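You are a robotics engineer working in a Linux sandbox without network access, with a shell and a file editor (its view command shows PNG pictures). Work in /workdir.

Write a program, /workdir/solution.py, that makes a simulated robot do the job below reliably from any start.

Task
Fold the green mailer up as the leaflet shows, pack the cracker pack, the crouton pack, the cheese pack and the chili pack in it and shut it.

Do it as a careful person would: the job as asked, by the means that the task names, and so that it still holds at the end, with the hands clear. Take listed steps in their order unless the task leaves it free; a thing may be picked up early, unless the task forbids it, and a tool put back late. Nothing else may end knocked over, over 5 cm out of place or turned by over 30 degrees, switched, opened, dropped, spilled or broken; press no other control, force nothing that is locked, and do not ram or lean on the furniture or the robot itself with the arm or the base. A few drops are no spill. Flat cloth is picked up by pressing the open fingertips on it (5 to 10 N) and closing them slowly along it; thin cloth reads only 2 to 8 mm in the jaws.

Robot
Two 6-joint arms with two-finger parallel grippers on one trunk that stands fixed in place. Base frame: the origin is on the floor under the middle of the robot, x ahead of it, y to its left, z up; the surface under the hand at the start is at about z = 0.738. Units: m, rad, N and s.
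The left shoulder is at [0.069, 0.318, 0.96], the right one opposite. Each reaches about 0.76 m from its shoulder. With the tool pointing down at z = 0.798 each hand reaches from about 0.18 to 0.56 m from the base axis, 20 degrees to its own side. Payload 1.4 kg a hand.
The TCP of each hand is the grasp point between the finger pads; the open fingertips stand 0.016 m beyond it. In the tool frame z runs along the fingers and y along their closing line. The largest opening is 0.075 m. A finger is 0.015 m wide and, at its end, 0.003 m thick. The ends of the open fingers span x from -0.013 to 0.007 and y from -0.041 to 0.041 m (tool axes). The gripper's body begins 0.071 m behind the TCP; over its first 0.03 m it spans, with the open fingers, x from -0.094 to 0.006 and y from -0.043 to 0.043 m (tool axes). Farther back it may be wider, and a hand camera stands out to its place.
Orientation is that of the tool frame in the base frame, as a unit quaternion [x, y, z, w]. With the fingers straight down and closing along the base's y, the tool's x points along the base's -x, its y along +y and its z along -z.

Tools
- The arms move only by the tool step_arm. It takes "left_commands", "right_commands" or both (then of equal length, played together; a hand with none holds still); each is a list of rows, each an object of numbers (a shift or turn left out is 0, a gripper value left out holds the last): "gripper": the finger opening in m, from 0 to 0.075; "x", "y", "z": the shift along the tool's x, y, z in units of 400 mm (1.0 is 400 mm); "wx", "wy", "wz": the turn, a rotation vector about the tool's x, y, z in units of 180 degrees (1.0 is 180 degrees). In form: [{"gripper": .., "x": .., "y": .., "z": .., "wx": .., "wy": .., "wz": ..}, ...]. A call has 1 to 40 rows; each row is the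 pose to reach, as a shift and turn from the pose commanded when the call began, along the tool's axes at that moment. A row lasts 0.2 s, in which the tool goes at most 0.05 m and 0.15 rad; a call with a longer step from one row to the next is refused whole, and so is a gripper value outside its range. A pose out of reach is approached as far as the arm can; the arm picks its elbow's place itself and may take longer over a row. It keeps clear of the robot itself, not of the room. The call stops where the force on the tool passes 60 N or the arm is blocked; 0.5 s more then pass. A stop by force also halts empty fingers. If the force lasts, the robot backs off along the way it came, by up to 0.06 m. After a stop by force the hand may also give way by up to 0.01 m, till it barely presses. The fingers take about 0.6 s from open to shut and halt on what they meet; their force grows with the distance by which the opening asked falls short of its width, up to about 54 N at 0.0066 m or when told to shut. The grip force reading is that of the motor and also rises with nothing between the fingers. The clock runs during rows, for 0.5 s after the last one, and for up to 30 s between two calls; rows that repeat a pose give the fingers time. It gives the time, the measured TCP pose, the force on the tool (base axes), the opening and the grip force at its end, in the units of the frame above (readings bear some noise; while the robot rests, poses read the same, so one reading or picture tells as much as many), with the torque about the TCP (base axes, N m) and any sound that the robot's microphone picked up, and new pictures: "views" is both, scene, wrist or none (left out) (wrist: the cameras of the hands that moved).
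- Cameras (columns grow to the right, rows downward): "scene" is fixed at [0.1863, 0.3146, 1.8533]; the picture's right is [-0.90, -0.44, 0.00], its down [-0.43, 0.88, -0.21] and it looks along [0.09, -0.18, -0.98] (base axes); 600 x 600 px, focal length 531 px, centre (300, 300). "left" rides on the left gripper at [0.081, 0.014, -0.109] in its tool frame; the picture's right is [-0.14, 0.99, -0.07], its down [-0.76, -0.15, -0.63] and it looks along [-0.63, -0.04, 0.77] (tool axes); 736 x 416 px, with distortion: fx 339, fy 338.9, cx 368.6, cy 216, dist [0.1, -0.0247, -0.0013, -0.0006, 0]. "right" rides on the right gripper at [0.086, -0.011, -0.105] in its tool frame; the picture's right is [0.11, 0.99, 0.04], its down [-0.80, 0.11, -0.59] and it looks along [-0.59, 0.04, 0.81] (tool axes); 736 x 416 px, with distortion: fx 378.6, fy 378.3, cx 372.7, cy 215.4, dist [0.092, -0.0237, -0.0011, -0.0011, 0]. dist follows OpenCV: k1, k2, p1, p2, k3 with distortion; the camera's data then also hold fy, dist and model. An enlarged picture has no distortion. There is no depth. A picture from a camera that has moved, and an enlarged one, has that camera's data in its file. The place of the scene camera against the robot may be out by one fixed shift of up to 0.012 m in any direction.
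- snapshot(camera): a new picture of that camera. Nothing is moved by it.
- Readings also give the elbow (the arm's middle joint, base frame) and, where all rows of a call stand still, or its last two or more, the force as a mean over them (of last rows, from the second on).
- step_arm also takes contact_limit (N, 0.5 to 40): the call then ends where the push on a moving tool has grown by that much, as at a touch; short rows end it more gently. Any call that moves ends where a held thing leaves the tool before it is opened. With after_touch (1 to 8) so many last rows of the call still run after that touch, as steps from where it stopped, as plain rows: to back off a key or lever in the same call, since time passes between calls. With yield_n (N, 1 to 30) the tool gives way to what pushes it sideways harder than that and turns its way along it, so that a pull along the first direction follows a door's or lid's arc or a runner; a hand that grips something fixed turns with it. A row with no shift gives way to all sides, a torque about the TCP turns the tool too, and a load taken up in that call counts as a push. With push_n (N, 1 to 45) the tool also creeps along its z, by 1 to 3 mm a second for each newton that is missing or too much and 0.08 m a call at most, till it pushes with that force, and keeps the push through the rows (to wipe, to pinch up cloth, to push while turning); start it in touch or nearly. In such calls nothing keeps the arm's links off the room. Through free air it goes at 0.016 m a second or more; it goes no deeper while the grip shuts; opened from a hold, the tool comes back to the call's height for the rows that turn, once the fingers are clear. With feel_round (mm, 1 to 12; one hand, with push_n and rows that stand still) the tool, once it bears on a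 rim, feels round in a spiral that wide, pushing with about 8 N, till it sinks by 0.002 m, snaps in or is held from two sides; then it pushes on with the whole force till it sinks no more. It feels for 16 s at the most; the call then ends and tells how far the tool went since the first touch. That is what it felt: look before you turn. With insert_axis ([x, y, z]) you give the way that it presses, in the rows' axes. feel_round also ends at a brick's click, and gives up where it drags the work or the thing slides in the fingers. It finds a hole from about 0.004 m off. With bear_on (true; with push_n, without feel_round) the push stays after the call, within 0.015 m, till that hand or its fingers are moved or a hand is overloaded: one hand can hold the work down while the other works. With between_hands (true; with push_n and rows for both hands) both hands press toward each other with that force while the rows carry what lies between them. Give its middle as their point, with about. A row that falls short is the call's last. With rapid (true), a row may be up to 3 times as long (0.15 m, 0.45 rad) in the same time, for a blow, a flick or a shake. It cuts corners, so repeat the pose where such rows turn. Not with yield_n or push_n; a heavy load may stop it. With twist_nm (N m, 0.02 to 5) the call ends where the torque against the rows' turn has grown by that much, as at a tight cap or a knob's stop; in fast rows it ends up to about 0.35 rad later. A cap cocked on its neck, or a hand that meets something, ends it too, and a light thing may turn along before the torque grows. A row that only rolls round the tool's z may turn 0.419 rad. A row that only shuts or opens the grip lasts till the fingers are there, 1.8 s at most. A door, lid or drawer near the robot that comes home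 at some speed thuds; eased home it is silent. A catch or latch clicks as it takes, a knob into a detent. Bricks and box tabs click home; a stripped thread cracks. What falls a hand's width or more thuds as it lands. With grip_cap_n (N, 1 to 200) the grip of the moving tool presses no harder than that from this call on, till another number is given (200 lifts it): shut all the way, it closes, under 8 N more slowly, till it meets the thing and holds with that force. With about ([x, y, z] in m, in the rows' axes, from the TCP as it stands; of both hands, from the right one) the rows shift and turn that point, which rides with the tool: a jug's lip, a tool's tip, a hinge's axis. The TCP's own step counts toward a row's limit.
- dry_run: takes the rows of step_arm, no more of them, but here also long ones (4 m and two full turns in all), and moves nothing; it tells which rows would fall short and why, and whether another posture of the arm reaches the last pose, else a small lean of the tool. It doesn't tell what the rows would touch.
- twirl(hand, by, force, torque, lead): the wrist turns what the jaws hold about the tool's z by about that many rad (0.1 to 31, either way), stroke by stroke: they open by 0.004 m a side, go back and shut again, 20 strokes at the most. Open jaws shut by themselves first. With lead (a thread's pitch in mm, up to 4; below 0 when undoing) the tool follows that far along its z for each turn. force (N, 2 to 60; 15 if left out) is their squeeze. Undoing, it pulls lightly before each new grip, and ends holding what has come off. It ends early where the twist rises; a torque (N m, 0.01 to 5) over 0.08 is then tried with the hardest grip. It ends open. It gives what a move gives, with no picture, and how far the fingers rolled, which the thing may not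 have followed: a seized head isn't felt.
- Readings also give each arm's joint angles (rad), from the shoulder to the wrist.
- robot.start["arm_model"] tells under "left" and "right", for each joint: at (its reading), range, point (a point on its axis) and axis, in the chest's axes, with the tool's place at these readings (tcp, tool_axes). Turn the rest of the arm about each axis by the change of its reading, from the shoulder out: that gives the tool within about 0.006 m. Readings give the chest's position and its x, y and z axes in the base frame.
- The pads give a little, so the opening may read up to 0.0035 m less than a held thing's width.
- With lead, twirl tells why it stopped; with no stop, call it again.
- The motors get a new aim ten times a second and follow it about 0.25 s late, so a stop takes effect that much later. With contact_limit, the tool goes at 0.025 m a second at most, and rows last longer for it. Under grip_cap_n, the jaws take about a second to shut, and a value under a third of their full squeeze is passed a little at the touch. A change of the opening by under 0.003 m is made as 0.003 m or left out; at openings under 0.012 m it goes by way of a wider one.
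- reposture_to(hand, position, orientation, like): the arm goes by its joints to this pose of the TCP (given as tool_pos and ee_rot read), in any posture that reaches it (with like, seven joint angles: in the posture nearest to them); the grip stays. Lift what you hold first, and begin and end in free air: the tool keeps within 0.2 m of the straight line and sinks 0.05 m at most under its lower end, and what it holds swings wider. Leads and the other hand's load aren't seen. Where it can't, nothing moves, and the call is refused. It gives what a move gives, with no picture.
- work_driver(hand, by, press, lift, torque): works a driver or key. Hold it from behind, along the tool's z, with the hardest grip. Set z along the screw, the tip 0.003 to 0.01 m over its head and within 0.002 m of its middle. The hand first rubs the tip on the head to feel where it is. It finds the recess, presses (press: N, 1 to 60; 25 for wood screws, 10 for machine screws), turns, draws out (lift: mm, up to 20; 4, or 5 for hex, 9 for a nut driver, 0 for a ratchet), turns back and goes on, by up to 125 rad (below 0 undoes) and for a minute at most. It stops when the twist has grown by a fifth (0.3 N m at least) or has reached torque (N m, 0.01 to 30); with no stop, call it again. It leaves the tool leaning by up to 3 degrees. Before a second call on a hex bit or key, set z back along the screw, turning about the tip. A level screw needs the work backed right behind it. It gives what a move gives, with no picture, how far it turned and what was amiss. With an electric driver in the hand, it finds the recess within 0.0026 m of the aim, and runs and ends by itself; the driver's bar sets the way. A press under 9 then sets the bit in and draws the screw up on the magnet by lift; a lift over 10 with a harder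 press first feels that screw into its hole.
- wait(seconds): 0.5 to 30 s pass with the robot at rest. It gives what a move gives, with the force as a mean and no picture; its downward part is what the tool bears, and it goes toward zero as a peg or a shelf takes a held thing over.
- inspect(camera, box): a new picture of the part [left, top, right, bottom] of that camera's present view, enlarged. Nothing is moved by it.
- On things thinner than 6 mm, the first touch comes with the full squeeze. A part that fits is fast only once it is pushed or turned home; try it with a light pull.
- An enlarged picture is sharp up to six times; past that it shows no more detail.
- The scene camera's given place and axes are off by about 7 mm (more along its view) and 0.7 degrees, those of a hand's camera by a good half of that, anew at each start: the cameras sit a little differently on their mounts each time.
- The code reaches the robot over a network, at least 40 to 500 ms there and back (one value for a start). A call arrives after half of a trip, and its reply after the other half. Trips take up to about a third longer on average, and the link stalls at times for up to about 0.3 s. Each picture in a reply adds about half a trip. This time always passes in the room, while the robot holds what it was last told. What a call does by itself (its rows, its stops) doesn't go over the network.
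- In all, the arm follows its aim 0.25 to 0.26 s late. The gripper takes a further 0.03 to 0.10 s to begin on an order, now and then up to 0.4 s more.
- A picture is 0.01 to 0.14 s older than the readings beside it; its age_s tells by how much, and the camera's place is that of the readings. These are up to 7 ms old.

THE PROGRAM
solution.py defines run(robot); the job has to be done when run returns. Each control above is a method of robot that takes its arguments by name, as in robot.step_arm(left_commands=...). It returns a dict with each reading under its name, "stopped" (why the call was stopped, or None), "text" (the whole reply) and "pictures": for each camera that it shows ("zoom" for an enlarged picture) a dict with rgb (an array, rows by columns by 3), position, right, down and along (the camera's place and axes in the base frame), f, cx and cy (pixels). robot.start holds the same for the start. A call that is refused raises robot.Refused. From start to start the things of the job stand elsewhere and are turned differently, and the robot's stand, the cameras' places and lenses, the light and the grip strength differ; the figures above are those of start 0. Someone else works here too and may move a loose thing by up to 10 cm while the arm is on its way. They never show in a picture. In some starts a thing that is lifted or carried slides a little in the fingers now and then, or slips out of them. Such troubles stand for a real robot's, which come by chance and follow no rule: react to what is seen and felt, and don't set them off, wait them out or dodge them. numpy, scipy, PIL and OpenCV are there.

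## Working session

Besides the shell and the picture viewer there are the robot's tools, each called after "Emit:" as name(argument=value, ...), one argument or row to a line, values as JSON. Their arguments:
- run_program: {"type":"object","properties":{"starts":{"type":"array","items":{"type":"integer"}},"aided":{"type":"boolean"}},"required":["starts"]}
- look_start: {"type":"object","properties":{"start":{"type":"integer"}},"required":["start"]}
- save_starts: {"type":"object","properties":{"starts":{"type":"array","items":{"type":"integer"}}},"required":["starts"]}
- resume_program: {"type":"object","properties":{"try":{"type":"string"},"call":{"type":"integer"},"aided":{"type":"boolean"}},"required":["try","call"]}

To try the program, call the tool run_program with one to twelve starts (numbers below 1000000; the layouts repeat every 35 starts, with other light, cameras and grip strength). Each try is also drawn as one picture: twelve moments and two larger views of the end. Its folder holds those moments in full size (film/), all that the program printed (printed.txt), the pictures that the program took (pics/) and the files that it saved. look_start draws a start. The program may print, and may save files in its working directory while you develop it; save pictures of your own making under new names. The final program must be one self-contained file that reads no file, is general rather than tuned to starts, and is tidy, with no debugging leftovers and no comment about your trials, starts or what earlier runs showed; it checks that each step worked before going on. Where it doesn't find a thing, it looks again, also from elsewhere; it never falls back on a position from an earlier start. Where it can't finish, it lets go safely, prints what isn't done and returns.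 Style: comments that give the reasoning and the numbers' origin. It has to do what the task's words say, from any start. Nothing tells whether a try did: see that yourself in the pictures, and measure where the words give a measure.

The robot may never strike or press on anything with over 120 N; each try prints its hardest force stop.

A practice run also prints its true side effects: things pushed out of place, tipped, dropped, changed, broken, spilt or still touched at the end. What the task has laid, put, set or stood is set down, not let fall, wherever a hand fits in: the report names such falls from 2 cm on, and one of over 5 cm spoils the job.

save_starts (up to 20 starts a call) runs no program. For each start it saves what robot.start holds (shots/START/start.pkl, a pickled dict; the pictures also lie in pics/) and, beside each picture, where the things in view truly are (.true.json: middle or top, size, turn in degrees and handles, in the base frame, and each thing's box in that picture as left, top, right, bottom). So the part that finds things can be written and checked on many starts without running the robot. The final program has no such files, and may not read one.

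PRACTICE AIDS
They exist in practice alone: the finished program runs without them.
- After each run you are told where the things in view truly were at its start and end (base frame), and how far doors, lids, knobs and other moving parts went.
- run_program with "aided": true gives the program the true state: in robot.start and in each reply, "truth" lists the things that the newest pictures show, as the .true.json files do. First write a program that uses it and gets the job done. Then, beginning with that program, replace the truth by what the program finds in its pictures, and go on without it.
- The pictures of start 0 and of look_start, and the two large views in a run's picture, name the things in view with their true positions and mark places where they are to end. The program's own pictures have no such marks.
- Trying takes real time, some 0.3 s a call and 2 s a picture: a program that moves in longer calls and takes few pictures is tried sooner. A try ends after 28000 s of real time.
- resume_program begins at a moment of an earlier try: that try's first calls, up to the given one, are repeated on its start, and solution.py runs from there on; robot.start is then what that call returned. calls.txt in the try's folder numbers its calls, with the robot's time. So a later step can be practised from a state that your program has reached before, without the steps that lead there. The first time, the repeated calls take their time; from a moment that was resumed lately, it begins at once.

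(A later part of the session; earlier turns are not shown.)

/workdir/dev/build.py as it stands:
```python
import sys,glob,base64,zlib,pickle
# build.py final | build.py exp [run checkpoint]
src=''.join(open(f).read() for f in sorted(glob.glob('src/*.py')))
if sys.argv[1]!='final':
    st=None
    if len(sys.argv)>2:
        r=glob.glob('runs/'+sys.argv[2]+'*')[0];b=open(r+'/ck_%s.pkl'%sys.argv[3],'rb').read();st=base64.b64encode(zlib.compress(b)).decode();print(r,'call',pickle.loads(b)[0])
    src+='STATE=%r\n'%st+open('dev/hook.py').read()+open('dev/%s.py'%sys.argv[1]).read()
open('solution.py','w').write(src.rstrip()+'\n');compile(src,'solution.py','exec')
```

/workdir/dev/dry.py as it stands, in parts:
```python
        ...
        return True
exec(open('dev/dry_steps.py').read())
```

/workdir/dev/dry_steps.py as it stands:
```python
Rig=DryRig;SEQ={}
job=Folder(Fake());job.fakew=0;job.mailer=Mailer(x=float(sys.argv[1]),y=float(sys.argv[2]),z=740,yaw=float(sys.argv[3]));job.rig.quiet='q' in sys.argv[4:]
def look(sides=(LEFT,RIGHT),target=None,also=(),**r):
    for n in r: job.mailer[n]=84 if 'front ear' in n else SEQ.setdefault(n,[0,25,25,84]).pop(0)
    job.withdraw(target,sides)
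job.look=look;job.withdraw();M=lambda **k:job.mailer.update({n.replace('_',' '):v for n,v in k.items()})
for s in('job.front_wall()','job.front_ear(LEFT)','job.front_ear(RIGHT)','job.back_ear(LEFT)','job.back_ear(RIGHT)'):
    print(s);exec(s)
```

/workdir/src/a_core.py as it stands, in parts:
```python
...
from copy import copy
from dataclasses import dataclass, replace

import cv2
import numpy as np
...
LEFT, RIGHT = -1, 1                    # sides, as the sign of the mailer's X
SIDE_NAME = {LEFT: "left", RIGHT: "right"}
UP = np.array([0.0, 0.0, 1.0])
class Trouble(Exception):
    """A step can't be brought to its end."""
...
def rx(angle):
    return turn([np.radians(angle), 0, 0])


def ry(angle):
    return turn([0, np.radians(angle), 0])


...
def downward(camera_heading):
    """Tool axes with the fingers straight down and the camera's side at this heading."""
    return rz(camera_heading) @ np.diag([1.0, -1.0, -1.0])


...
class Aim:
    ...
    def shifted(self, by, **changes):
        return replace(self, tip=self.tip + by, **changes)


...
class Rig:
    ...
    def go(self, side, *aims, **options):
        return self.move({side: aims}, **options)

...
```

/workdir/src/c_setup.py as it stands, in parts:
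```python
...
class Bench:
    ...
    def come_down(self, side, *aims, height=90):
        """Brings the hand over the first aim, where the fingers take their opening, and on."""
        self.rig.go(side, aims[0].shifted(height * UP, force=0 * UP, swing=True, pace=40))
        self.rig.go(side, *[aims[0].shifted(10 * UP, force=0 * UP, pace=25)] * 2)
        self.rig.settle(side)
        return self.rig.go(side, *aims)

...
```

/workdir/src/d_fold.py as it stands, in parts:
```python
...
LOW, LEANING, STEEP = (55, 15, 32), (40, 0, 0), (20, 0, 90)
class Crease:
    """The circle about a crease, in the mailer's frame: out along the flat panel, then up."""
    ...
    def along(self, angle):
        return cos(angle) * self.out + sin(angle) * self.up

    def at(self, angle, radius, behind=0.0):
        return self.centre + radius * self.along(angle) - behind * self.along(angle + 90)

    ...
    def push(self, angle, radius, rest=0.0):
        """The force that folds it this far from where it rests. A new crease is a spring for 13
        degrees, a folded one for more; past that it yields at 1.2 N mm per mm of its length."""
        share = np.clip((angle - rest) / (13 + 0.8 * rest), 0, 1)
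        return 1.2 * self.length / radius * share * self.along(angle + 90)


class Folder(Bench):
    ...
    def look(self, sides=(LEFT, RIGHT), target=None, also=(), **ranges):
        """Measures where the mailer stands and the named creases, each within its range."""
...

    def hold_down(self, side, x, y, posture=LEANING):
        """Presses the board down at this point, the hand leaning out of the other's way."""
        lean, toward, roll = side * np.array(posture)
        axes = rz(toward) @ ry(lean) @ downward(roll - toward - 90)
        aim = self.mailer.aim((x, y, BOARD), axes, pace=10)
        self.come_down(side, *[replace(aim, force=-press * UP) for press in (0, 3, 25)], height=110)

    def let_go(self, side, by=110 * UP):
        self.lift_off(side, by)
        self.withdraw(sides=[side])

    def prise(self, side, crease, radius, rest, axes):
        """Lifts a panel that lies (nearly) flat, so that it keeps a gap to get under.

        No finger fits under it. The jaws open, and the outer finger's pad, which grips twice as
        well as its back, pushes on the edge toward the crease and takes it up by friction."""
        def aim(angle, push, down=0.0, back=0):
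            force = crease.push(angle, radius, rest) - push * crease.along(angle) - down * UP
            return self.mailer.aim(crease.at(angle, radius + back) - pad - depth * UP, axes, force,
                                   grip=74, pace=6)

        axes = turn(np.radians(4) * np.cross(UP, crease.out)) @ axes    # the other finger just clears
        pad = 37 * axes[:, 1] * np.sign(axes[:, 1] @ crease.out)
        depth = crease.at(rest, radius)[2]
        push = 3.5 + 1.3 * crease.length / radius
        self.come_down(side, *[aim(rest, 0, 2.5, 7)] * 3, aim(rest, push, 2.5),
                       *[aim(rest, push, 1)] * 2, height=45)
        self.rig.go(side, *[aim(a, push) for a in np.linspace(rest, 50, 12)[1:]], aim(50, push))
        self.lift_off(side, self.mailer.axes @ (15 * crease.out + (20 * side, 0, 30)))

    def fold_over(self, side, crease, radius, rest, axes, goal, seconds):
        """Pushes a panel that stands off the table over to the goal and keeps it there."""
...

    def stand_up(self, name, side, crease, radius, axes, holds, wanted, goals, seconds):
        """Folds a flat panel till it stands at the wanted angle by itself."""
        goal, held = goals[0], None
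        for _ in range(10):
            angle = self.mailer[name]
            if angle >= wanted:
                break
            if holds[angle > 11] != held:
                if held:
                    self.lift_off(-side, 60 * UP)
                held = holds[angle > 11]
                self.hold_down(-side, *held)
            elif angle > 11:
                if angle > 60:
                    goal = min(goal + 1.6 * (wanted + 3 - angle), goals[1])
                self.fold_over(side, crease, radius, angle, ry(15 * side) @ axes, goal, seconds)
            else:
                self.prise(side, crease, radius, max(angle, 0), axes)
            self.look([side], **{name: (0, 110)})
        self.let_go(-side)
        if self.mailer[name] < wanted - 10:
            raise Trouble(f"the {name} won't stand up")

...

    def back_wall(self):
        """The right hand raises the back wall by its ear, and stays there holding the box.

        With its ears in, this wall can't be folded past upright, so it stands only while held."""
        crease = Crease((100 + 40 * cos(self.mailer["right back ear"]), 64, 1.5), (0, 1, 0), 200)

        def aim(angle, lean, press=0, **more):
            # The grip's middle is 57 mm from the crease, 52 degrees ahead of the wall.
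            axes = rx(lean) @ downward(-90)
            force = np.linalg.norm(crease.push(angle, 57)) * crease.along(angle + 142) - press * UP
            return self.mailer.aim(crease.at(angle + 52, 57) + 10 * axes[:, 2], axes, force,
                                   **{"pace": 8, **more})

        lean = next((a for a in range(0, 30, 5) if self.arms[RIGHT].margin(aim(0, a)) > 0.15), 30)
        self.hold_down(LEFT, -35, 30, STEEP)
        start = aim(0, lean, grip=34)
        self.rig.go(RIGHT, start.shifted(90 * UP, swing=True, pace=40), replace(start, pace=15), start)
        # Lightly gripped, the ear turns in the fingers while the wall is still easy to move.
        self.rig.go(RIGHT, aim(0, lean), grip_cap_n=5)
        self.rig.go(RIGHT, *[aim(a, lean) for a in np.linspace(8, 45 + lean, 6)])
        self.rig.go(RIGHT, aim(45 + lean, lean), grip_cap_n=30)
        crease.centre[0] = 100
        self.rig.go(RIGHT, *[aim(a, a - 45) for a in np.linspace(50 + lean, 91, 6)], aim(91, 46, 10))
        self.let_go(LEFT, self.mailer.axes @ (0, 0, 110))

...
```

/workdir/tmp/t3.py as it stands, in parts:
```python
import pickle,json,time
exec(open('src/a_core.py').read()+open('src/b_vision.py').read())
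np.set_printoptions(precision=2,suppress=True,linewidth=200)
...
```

```bash
cd /workdir && python3 - <<'E'
s=open('src/d_fold.py').read()
s=s.replace("for press in (0, 3, 25)], height=110)","for press in (0, 3, press)], height=110)").replace("def hold_down(self, side, x, y, posture=LEANING):","def hold_down(self, side, x, y, posture=LEANING, press=20):").replace("force=-press * UP) for press in (0, 3, press)","force=-f * UP) for f in (0, 3, press)")
s=s.replace("push = 3.5 + 1.3 * crease.length / radius","push = 2.5 + 3 * crease.length / radius").replace("np.radians(4) * np.cross","np.radians(5) * np.cross")
i=s.index('    def stand_up');j=s.index('    def back_wall')
s=s[:i]+'''    def stand_up(self, name, side, fold, hold, wanted, goals):
        """Folds a panel, by fold(rest, goal), till it stands at the wanted angle by itself."""
        goal = goals[0]
        self.hold_down(-side, *hold)
        for _ in range(10):
            self.look([side], **{name: (0, 110)})
            rest = self.mailer[name]
            if rest >= wanted:
                break
            if rest > 60:
                goal = min(goal + 1.6 * (wanted + 3 - rest), goals[1])
            fold(rest, goal)
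        self.let_go(-side)
        if self.mailer[name] < wanted - 10:
            raise Trouble(f"the {name} won't stay folded")

    def raise_flat(self, side, crease, radius, axes, seconds, rest, goal):
        if rest > 11:
            self.fold_over(side, crease, radius, rest, ry(15 * side) @ axes, goal, seconds)
        else:
            self.prise(side, crease, radius, max(rest, 0), axes)

    def front_wall(self):
        # Past 135 degrees its ears would meet the flat side walls; there it is kept, and creeps.
        fold = partial(self.raise_flat, LEFT, Crease((-25, -64, 1.5), (0, -1, 0), 200), 62.4, downward(180), 24)
        self.stand_up("front wall", LEFT, fold, (18, 30, LOW, 32), 77, (135, 137))

    def back_ear(self, side):
        fold = partial(self.raise_flat, side, Crease((100 * side, 90, 1.5), (side, 0, 0), 59), 59.5, downward(-90), 0)
        hold = (0, 90) if side == LEFT else (-55, 90, STEEP)     # clear of the left ear, once that stands
        self.stand_up(SIDE_NAME[side] + " back ear", side, fold, hold, 80, (155, 172))

    def front_ear(self, side):
        def sweep(rest, goal):
            wall = Crease((100 * side, -64, 1.5), (0, -1, 0), 200)
            stands = self.mailer["front wall"]
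            crease = Crease(wall.at(stands, 20), (side, 0, 0), 59, wall.along(stands + 90))
            # Leaning outward by 43 degrees sets the fingers' sloping edge upright.
            axes = rx(90 - stands) @ ry(43 * side) @ downward(90 * side - 90)

            def aim(angle, share=1.0):
                return self.mailer.aim(crease.at(angle, 42, 5), axes, share * crease.push(angle, 42, rest), pace=9)

            self.come_down(side, aim(rest - 30), *map(aim, np.linspace(rest - 20, goal, 14)), height=75)
            self.rig.go(side, *[aim(goal)] * 10)
            self.rig.go(side, *[aim(a, (a - 80) / 100) for a in np.linspace(goal, 60, 6)],
                        aim(50).shifted(75 * UP, force=0 * UP, pace=30))

        self.stand_up(SIDE_NAME[side] + " front ear", side, sweep, (-30 * side, 20), 80, (158, 185))

'''+s[j:]
open('src/d_fold.py','w').write(s)
s=open('src/a_core.py').read()
s=s.replace("from dataclasses import dataclass, replace\n","from dataclasses import dataclass, replace\nfrom functools import partial\n")
open('src/a_core.py','w').write(s)
s=open('dev/dry_steps.py').read()
s=s.replace("84 if 'front ear' in n else SEQ.setdefault(n,[0,25,25,84])","SEQ.setdefault(n,[0,84] if 'front ear' in n else [0,25,84])")
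open('dev/dry_steps.py','w').write(s)
E
python3 dev/dry.py 367 2 -87; python3 dev/build.py g2 018 laid
```

```text
job.front_wall()
   come_down   r finger~floor 11@0
   come_down   l finger~front wall 10@2
   lift_off   r finger~floor 11@0
job.front_ear(LEFT)
   come_down   l finger~left front ear 1@3
   sweep   l finger~left front ear 1@0
job.front_ear(RIGHT)
   come_down   r finger~right front ear 1@3
   sweep   r finger~right front ear 1@0
job.back_ear(LEFT)
job.back_ear(RIGHT)
runs/018_start8 call 127
```

```bash
cd /workdir && ls && cat src/a_core.py
```

```text
dev
pics
runs
shots
solution.py
src
start0
tmp
"""Folds the green mailer, packs the four packs in it and shuts it.

Lengths are in mm, forces in N and angles in degrees (joint angles in rad).
"""
from copy import copy
from dataclasses import dataclass, replace
from functools import partial

import cv2
import numpy as np
from scipy.optimize import least_squares
from scipy.spatial.transform import Rotation

LEFT, RIGHT = -1, 1                    # sides, as the sign of the mailer's X
SIDE_NAME = {LEFT: "left", RIGHT: "right"}
UP = np.array([0.0, 0.0, 1.0])


class Trouble(Exception):
    """A step can't be brought to its end."""


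def turn(vector):
    """Rotation matrix of a rotation vector in rad."""
    return cv2.Rodrigues(np.array(vector, float))[0]


def turn_of(matrix):
    """Rotation vector in rad of a rotation matrix."""
    return Rotation.from_matrix(matrix).as_rotvec()


def rx(angle):
    return turn([np.radians(angle), 0, 0])


def ry(angle):
    return turn([0, np.radians(angle), 0])


def rz(angle):
    return turn([0, 0, np.radians(angle)])


def cos(angle):
    return np.cos(np.radians(angle))


def sin(angle):
    return np.sin(np.radians(angle))


def heading(vector):
    return np.degrees(np.arctan2(vector[1], vector[0]))


def wrap(angle, period=360):
    return (angle + period / 2) % period - period / 2


def downward(camera_heading):
    """Tool axes with the fingers straight down and the camera's side at this heading."""
    return rz(camera_heading) @ np.diag([1.0, -1.0, -1.0])


# ---------------------------------------------------------------- the arms

# Link lengths and joint ranges as in robot.start["arm_model"], the ranges less 2 degrees.
SHOULDER_OUT, UPPER_ARM, FOREARM, WRIST_LINK, ELBOW_BEND = 20.0, 264.0, 252.3, 74.0, 0.2402
WRIST_TO_TIP = np.array([44.0, 0.0, 182.2])
TCP_TO_TIP = np.array([0.0, 0.0, 16.0])
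JOINT_LOW = np.array([-2.5, -1.536, 0.33, -1.536, -1.536, -2.059])
JOINT_HIGH = np.array([2.5, 2.059, 3.054, 1.536, 1.536, 2.059])
# The joints act as springs toward their command (N mm per rad: motor torque over lag), so
# a force at the fingertips is made by commanding the joints that much past where they are.
JOINT_SPRING = np.array([78.0, 75.0, 75.0, 10.5, 10.5, 10.5]) * 1000
# What the readings leave out, with its likely size: the joints' zeros, their flex per metre
# of lever under the hand's weight, and the shift and turn of the shoulder and of the camera.
ERROR_SIZE = np.repeat([0.035, 0.035, 0.03, 0.03, 5.0, 0.012, 3.0, 0.008], 3)


def hand_shape(opening, margin):
    """Corners of the two fingers and of the rail behind them: tool axes, from the tip."""
    def solid(*cuts):
        return np.array([(x, y, z + margin) for z, left, right, near, far in cuts
                         for x in (left - margin, right + margin)
                         for y in (near - margin, far + margin)])

    inner = opening / 2
    finger = solid((0, -5, 6, inner, inner + 3), (-70, -93, 6, inner, inner + 23),
                   (-87, -93, 6, inner, inner + 23))
    return finger, finger * (1, -1, 1), solid((-87, -97, 6, -43, 43), (-104, -97, 6, -43, 43))


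@dataclass
class Aim:
    """Where the middle of the fingertips shall be, and the force they shall exert there."""
    tip: np.ndarray
    axes: np.ndarray
    force: np.ndarray = (0.0, 0.0, 0.0)
    grip: float = 0.0                  # opening
    pace: float = 30.0                 # travel per row of 0.2 s
    swing: bool = False                # go evenly by the joints, not in a straight line

    def shifted(self, by, **changes):
        return replace(self, tip=self.tip + by, **changes)


class Arm:
    """Kinematics of one arm, both as the readings have it and as it truly stands."""

    def __init__(self, side):
        self.side, self.name = side, SIDE_NAME[side]
        self.shoulder = np.array([60.0, -300.0 * side, 960.0])
        self.error, self.trim = np.zeros(len(ERROR_SIZE)), np.zeros(6)
        self.read = self.width = self.sent = self.aim = self.adrift = None

    def chain(self, q):
        """Tip and tool axes as read at joint angles q, and the tip's speed per joint."""
        plane = turn([0, 0, q[0]])
        place = self.shoulder + plane[:, 0] * SHOULDER_OUT
        pivots, spindles = [self.shoulder], [UP] + [plane[:, 1]] * 3
        for length, pitch in ((UPPER_ARM, q[1]), (FOREARM, q[1] + q[2] - ELBOW_BEND),
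                              (WRIST_LINK, sum(q[1:4]))):
            pivots.append(place)
            place = place + length * (plane[:, 0] * np.sin(pitch) + UP * np.cos(pitch))
        wrist = plane @ turn([0, sum(q[1:4]), 0]) @ turn([q[4], 0, 0])
        axes = wrist @ turn([0, 0, q[5]])
        tip = place + axes @ WRIST_TO_TIP
        spindles += [wrist[:, 0], wrist[:, 2]]
        return tip, axes, np.cross(spindles, tip - np.array(pivots + [place, place]))

    def solve(self, tip, axes):
        """The inverse of chain. Out of reach, the elbow's angle comes out below its range."""
        wrist = tip - axes @ WRIST_TO_TIP - self.shoulder
        bearing = np.arctan2(wrist[1], wrist[0])
        local = turn([0, 0, -bearing]) @ axes
        pitch = np.arctan2(local[0, 2], local[2, 2]) % (2 * np.pi)
        out = np.hypot(*wrist[:2]) - SHOULDER_OUT - WRIST_LINK * np.sin(pitch)
        up = wrist[2] - WRIST_LINK * np.cos(pitch)
        stretch = (out ** 2 + up ** 2 - UPPER_ARM ** 2 - FOREARM ** 2) / (2 * UPPER_ARM * FOREARM)
        bend = np.arccos(np.clip(stretch, -1, 1))
        lift = np.arctan2(out, up) - np.arctan2(FOREARM * np.sin(bend),
                                                UPPER_ARM + FOREARM * np.cos(bend))
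        elbow = bend + ELBOW_BEND
        return np.array([bearing, lift, elbow, pitch - lift - elbow,
                         -np.arcsin(np.clip(local[1, 2], -1, 1)),
                         np.arctan2(local[1, 0], local[1, 1])])

    def slack(self, q):
        """How far the joints truly stand from their readings q."""
        return self.error[:6] - self.error[6:12] * self.chain(q)[2][:, 2] / 1000

    def place(self, q=None):
        """True tip and tool axes at the readings q (the latest if left out)."""
        q = self.read if q is None else q
        tip, axes, _ = self.chain(q + self.slack(q))
        lean = turn(self.error[15:18])
        return self.shoulder + self.error[12:15] + lean @ (tip - self.shoulder), lean @ axes

    def camera(self, q, position, axes):
        """True place and axes of the hand's camera from those that its picture gives."""
        read_tip, read_axes, _ = self.chain(q)
        tip, tool = self.place(q)
        return (tip + tool @ ((position - read_tip) @ read_axes + self.error[18:21]),
                tool @ turn(self.error[21:24]) @ read_axes.T @ axes)

    def command(self, aim):
        """Joint angles to command for an aim."""
        lean = turn(self.error[15:18])
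        q = self.solve(self.shoulder + (aim.tip - self.shoulder - self.error[12:15]) @ lean,
                       lean.T @ aim.axes)
        return (q - self.slack(q - self.error[:6]) + self.trim
                + self.chain(q)[2] @ aim.force / JOINT_SPRING)

    def margin(self, *aims):
        """The least room (rad) that these aims leave to the end of a joint's range."""
        q = np.array([self.command(aim) for aim in aims])
        return min((q - JOINT_LOW).min(), (JOINT_HIGH - q).min())

    def rows_to(self, aim):
        """How many rows the way from the present aim to this one takes."""
        q0, q1 = self.command(self.aim), self.command(aim)
        (tip0, axes0, _), (tip1, axes1, _) = self.chain(q0), self.chain(q1)
        angle = max(np.linalg.norm(turn_of(axes0.T @ axes1)), np.abs(q1 - q0).max() / 1.5)
        return int(max(np.linalg.norm(tip1 - tip0) / aim.pace, angle / 0.12)) + 1

    def between(self, aim, share):
        """The TCP pose to send at this share of the way from the present aim to this one."""
        old = self.aim
        if aim.swing:
            q = (1 - share) * self.command(old) + share * self.command(aim)
        else:
            q = self.command(Aim(old.tip + share * (aim.tip - old.tip),
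                                 old.axes @ turn(share * turn_of(old.axes.T @ aim.axes)),
                                 old.force + share * np.subtract(aim.force, old.force)))
        tip, axes, _ = self.chain(np.clip(q, JOINT_LOW, JOINT_HIGH))
        return tip - axes @ TCP_TO_TIP, axes


class Rig:
    """The robot, moved by aims. Rows are relative, so it keeps count of what it has sent."""

    def __init__(self, robot):
        self.robot = robot
        self.arms = {side: Arm(side) for side in (LEFT, RIGHT)}
        self.note(robot.start)
        for arm in self.arms.values():
            self.adopt(arm)

    def note(self, reply):
        for arm in self.arms.values():
            axes = Rotation.from_quat(reply[arm.name + "_ee_rot"]).as_matrix()
            tip = 1000 * np.array(reply[arm.name + "_tool_pos"]) + axes @ TCP_TO_TIP
            arm.read, arm.width = arm.solve(tip, axes), 1000 * reply[arm.name + "_width"]
        return reply

    @staticmethod
    def adopt(arm):
        """At the start and after a stop, the arm's command is the place where it stands."""
        arm.aim = Aim(*arm.place(), grip=arm.aim.grip if arm.aim else arm.width)
        arm.trim *= 0
        arm.sent, arm.adrift = arm.between(arm.aim, 1), True

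    def anchor(self, side):
        """In free air, command the present aim outright, which puts the count right."""
        arm = self.arms[side]
        try:
            if arm.adrift:
                self.note(self.robot.reposture_to(
                    hand=arm.name, position=(arm.sent[0] / 1000).tolist(),
                    orientation=Rotation.from_matrix(arm.sent[1]).as_quat().tolist()))
            arm.adrift = False
        except self.robot.Refused:
            pass

    def settle(self, side):
        """Friction and weight leave a free hand up to 7 mm off its aim; this trims that out."""
        arm = self.arms[side]
        for _ in range(3):
            if np.linalg.norm(arm.place()[0] - arm.aim.tip) < 1.5:
                break
            arm.trim = np.clip(arm.command(arm.aim) - arm.read, -0.025, 0.025)
            self.go(side, arm.aim)

    def wait(self, seconds):
        self.note(self.robot.wait(seconds=seconds))

    def go(self, side, *aims, **options):
        return self.move({side: aims}, **options)

    def move(self, paths, **options):
        """Leads the hands through their lists of aims, in step. False if they were stopped."""
        arms = [self.arms[side] for side in paths]
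        track = [[(*arm.sent, arm.aim.grip) for arm in arms]]
        for i in range(max(map(len, paths.values()))):
            pairs = [(arm, paths[arm.side][min(i, len(paths[arm.side]) - 1)]) for arm in arms]
            for arm, aim in pairs:
                arm.trim *= not aim.swing
            least = max(arm.rows_to(aim) for arm, aim in pairs)
            for count in range(least, 4 * least + 4):
                leg = [[(*arm.between(aim, k / count), aim.grip) for arm, aim in pairs]
                       for k in range(1, count + 1)]
                # A row may go 50 mm and 0.15 rad.
                if all(np.linalg.norm(b[0] - a[0]) < 48 and np.trace(a[1].T @ b[1]) > 2.979
                       for old, new in zip(track[-1:] + leg, leg) for a, b in zip(old, new)):
                    break
            else:
                raise Trouble("an arm has no smooth way to where it is needed")
            track += leg
            for arm, aim in pairs:
                arm.aim = replace(aim, swing=False)
        for first in range(1, len(track), 40):
            commands = {}
            for arm, poses in zip(arms, zip(*track[first:first + 40])):
                start, frame = arm.sent
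                commands[arm.name + "_commands"] = [
                    dict(zip(("x", "y", "z", "wx", "wy", "wz", "gripper"), map(float, (
                        *(tcp - start) @ frame / 400, *turn_of(frame.T @ axes) / np.pi,
                        np.clip(grip, 0, 75) / 1000)))) for tcp, axes, grip in poses]
                arm.sent = poses[-1][:2]
            reply = self.note(self.robot.step_arm(**commands, **options))
            if reply["stopped"] or "out of reach" in reply["text"]:
                for arm in arms:
                    self.adopt(arm)
                return False
        return True

    def view(self, side, box=None):
        """A picture by that hand's camera, or the enlarged part box of it."""
        arm = self.arms[side]
        if box is None:
            return View(self.robot.snapshot(camera=arm.name)["pictures"][arm.name], arm)
        return View(self.robot.inspect(camera=arm.name, box=box)["pictures"]["zoom"], arm)

    def overview(self):
        return View(self.robot.snapshot(camera="scene")["pictures"]["scene"])
```

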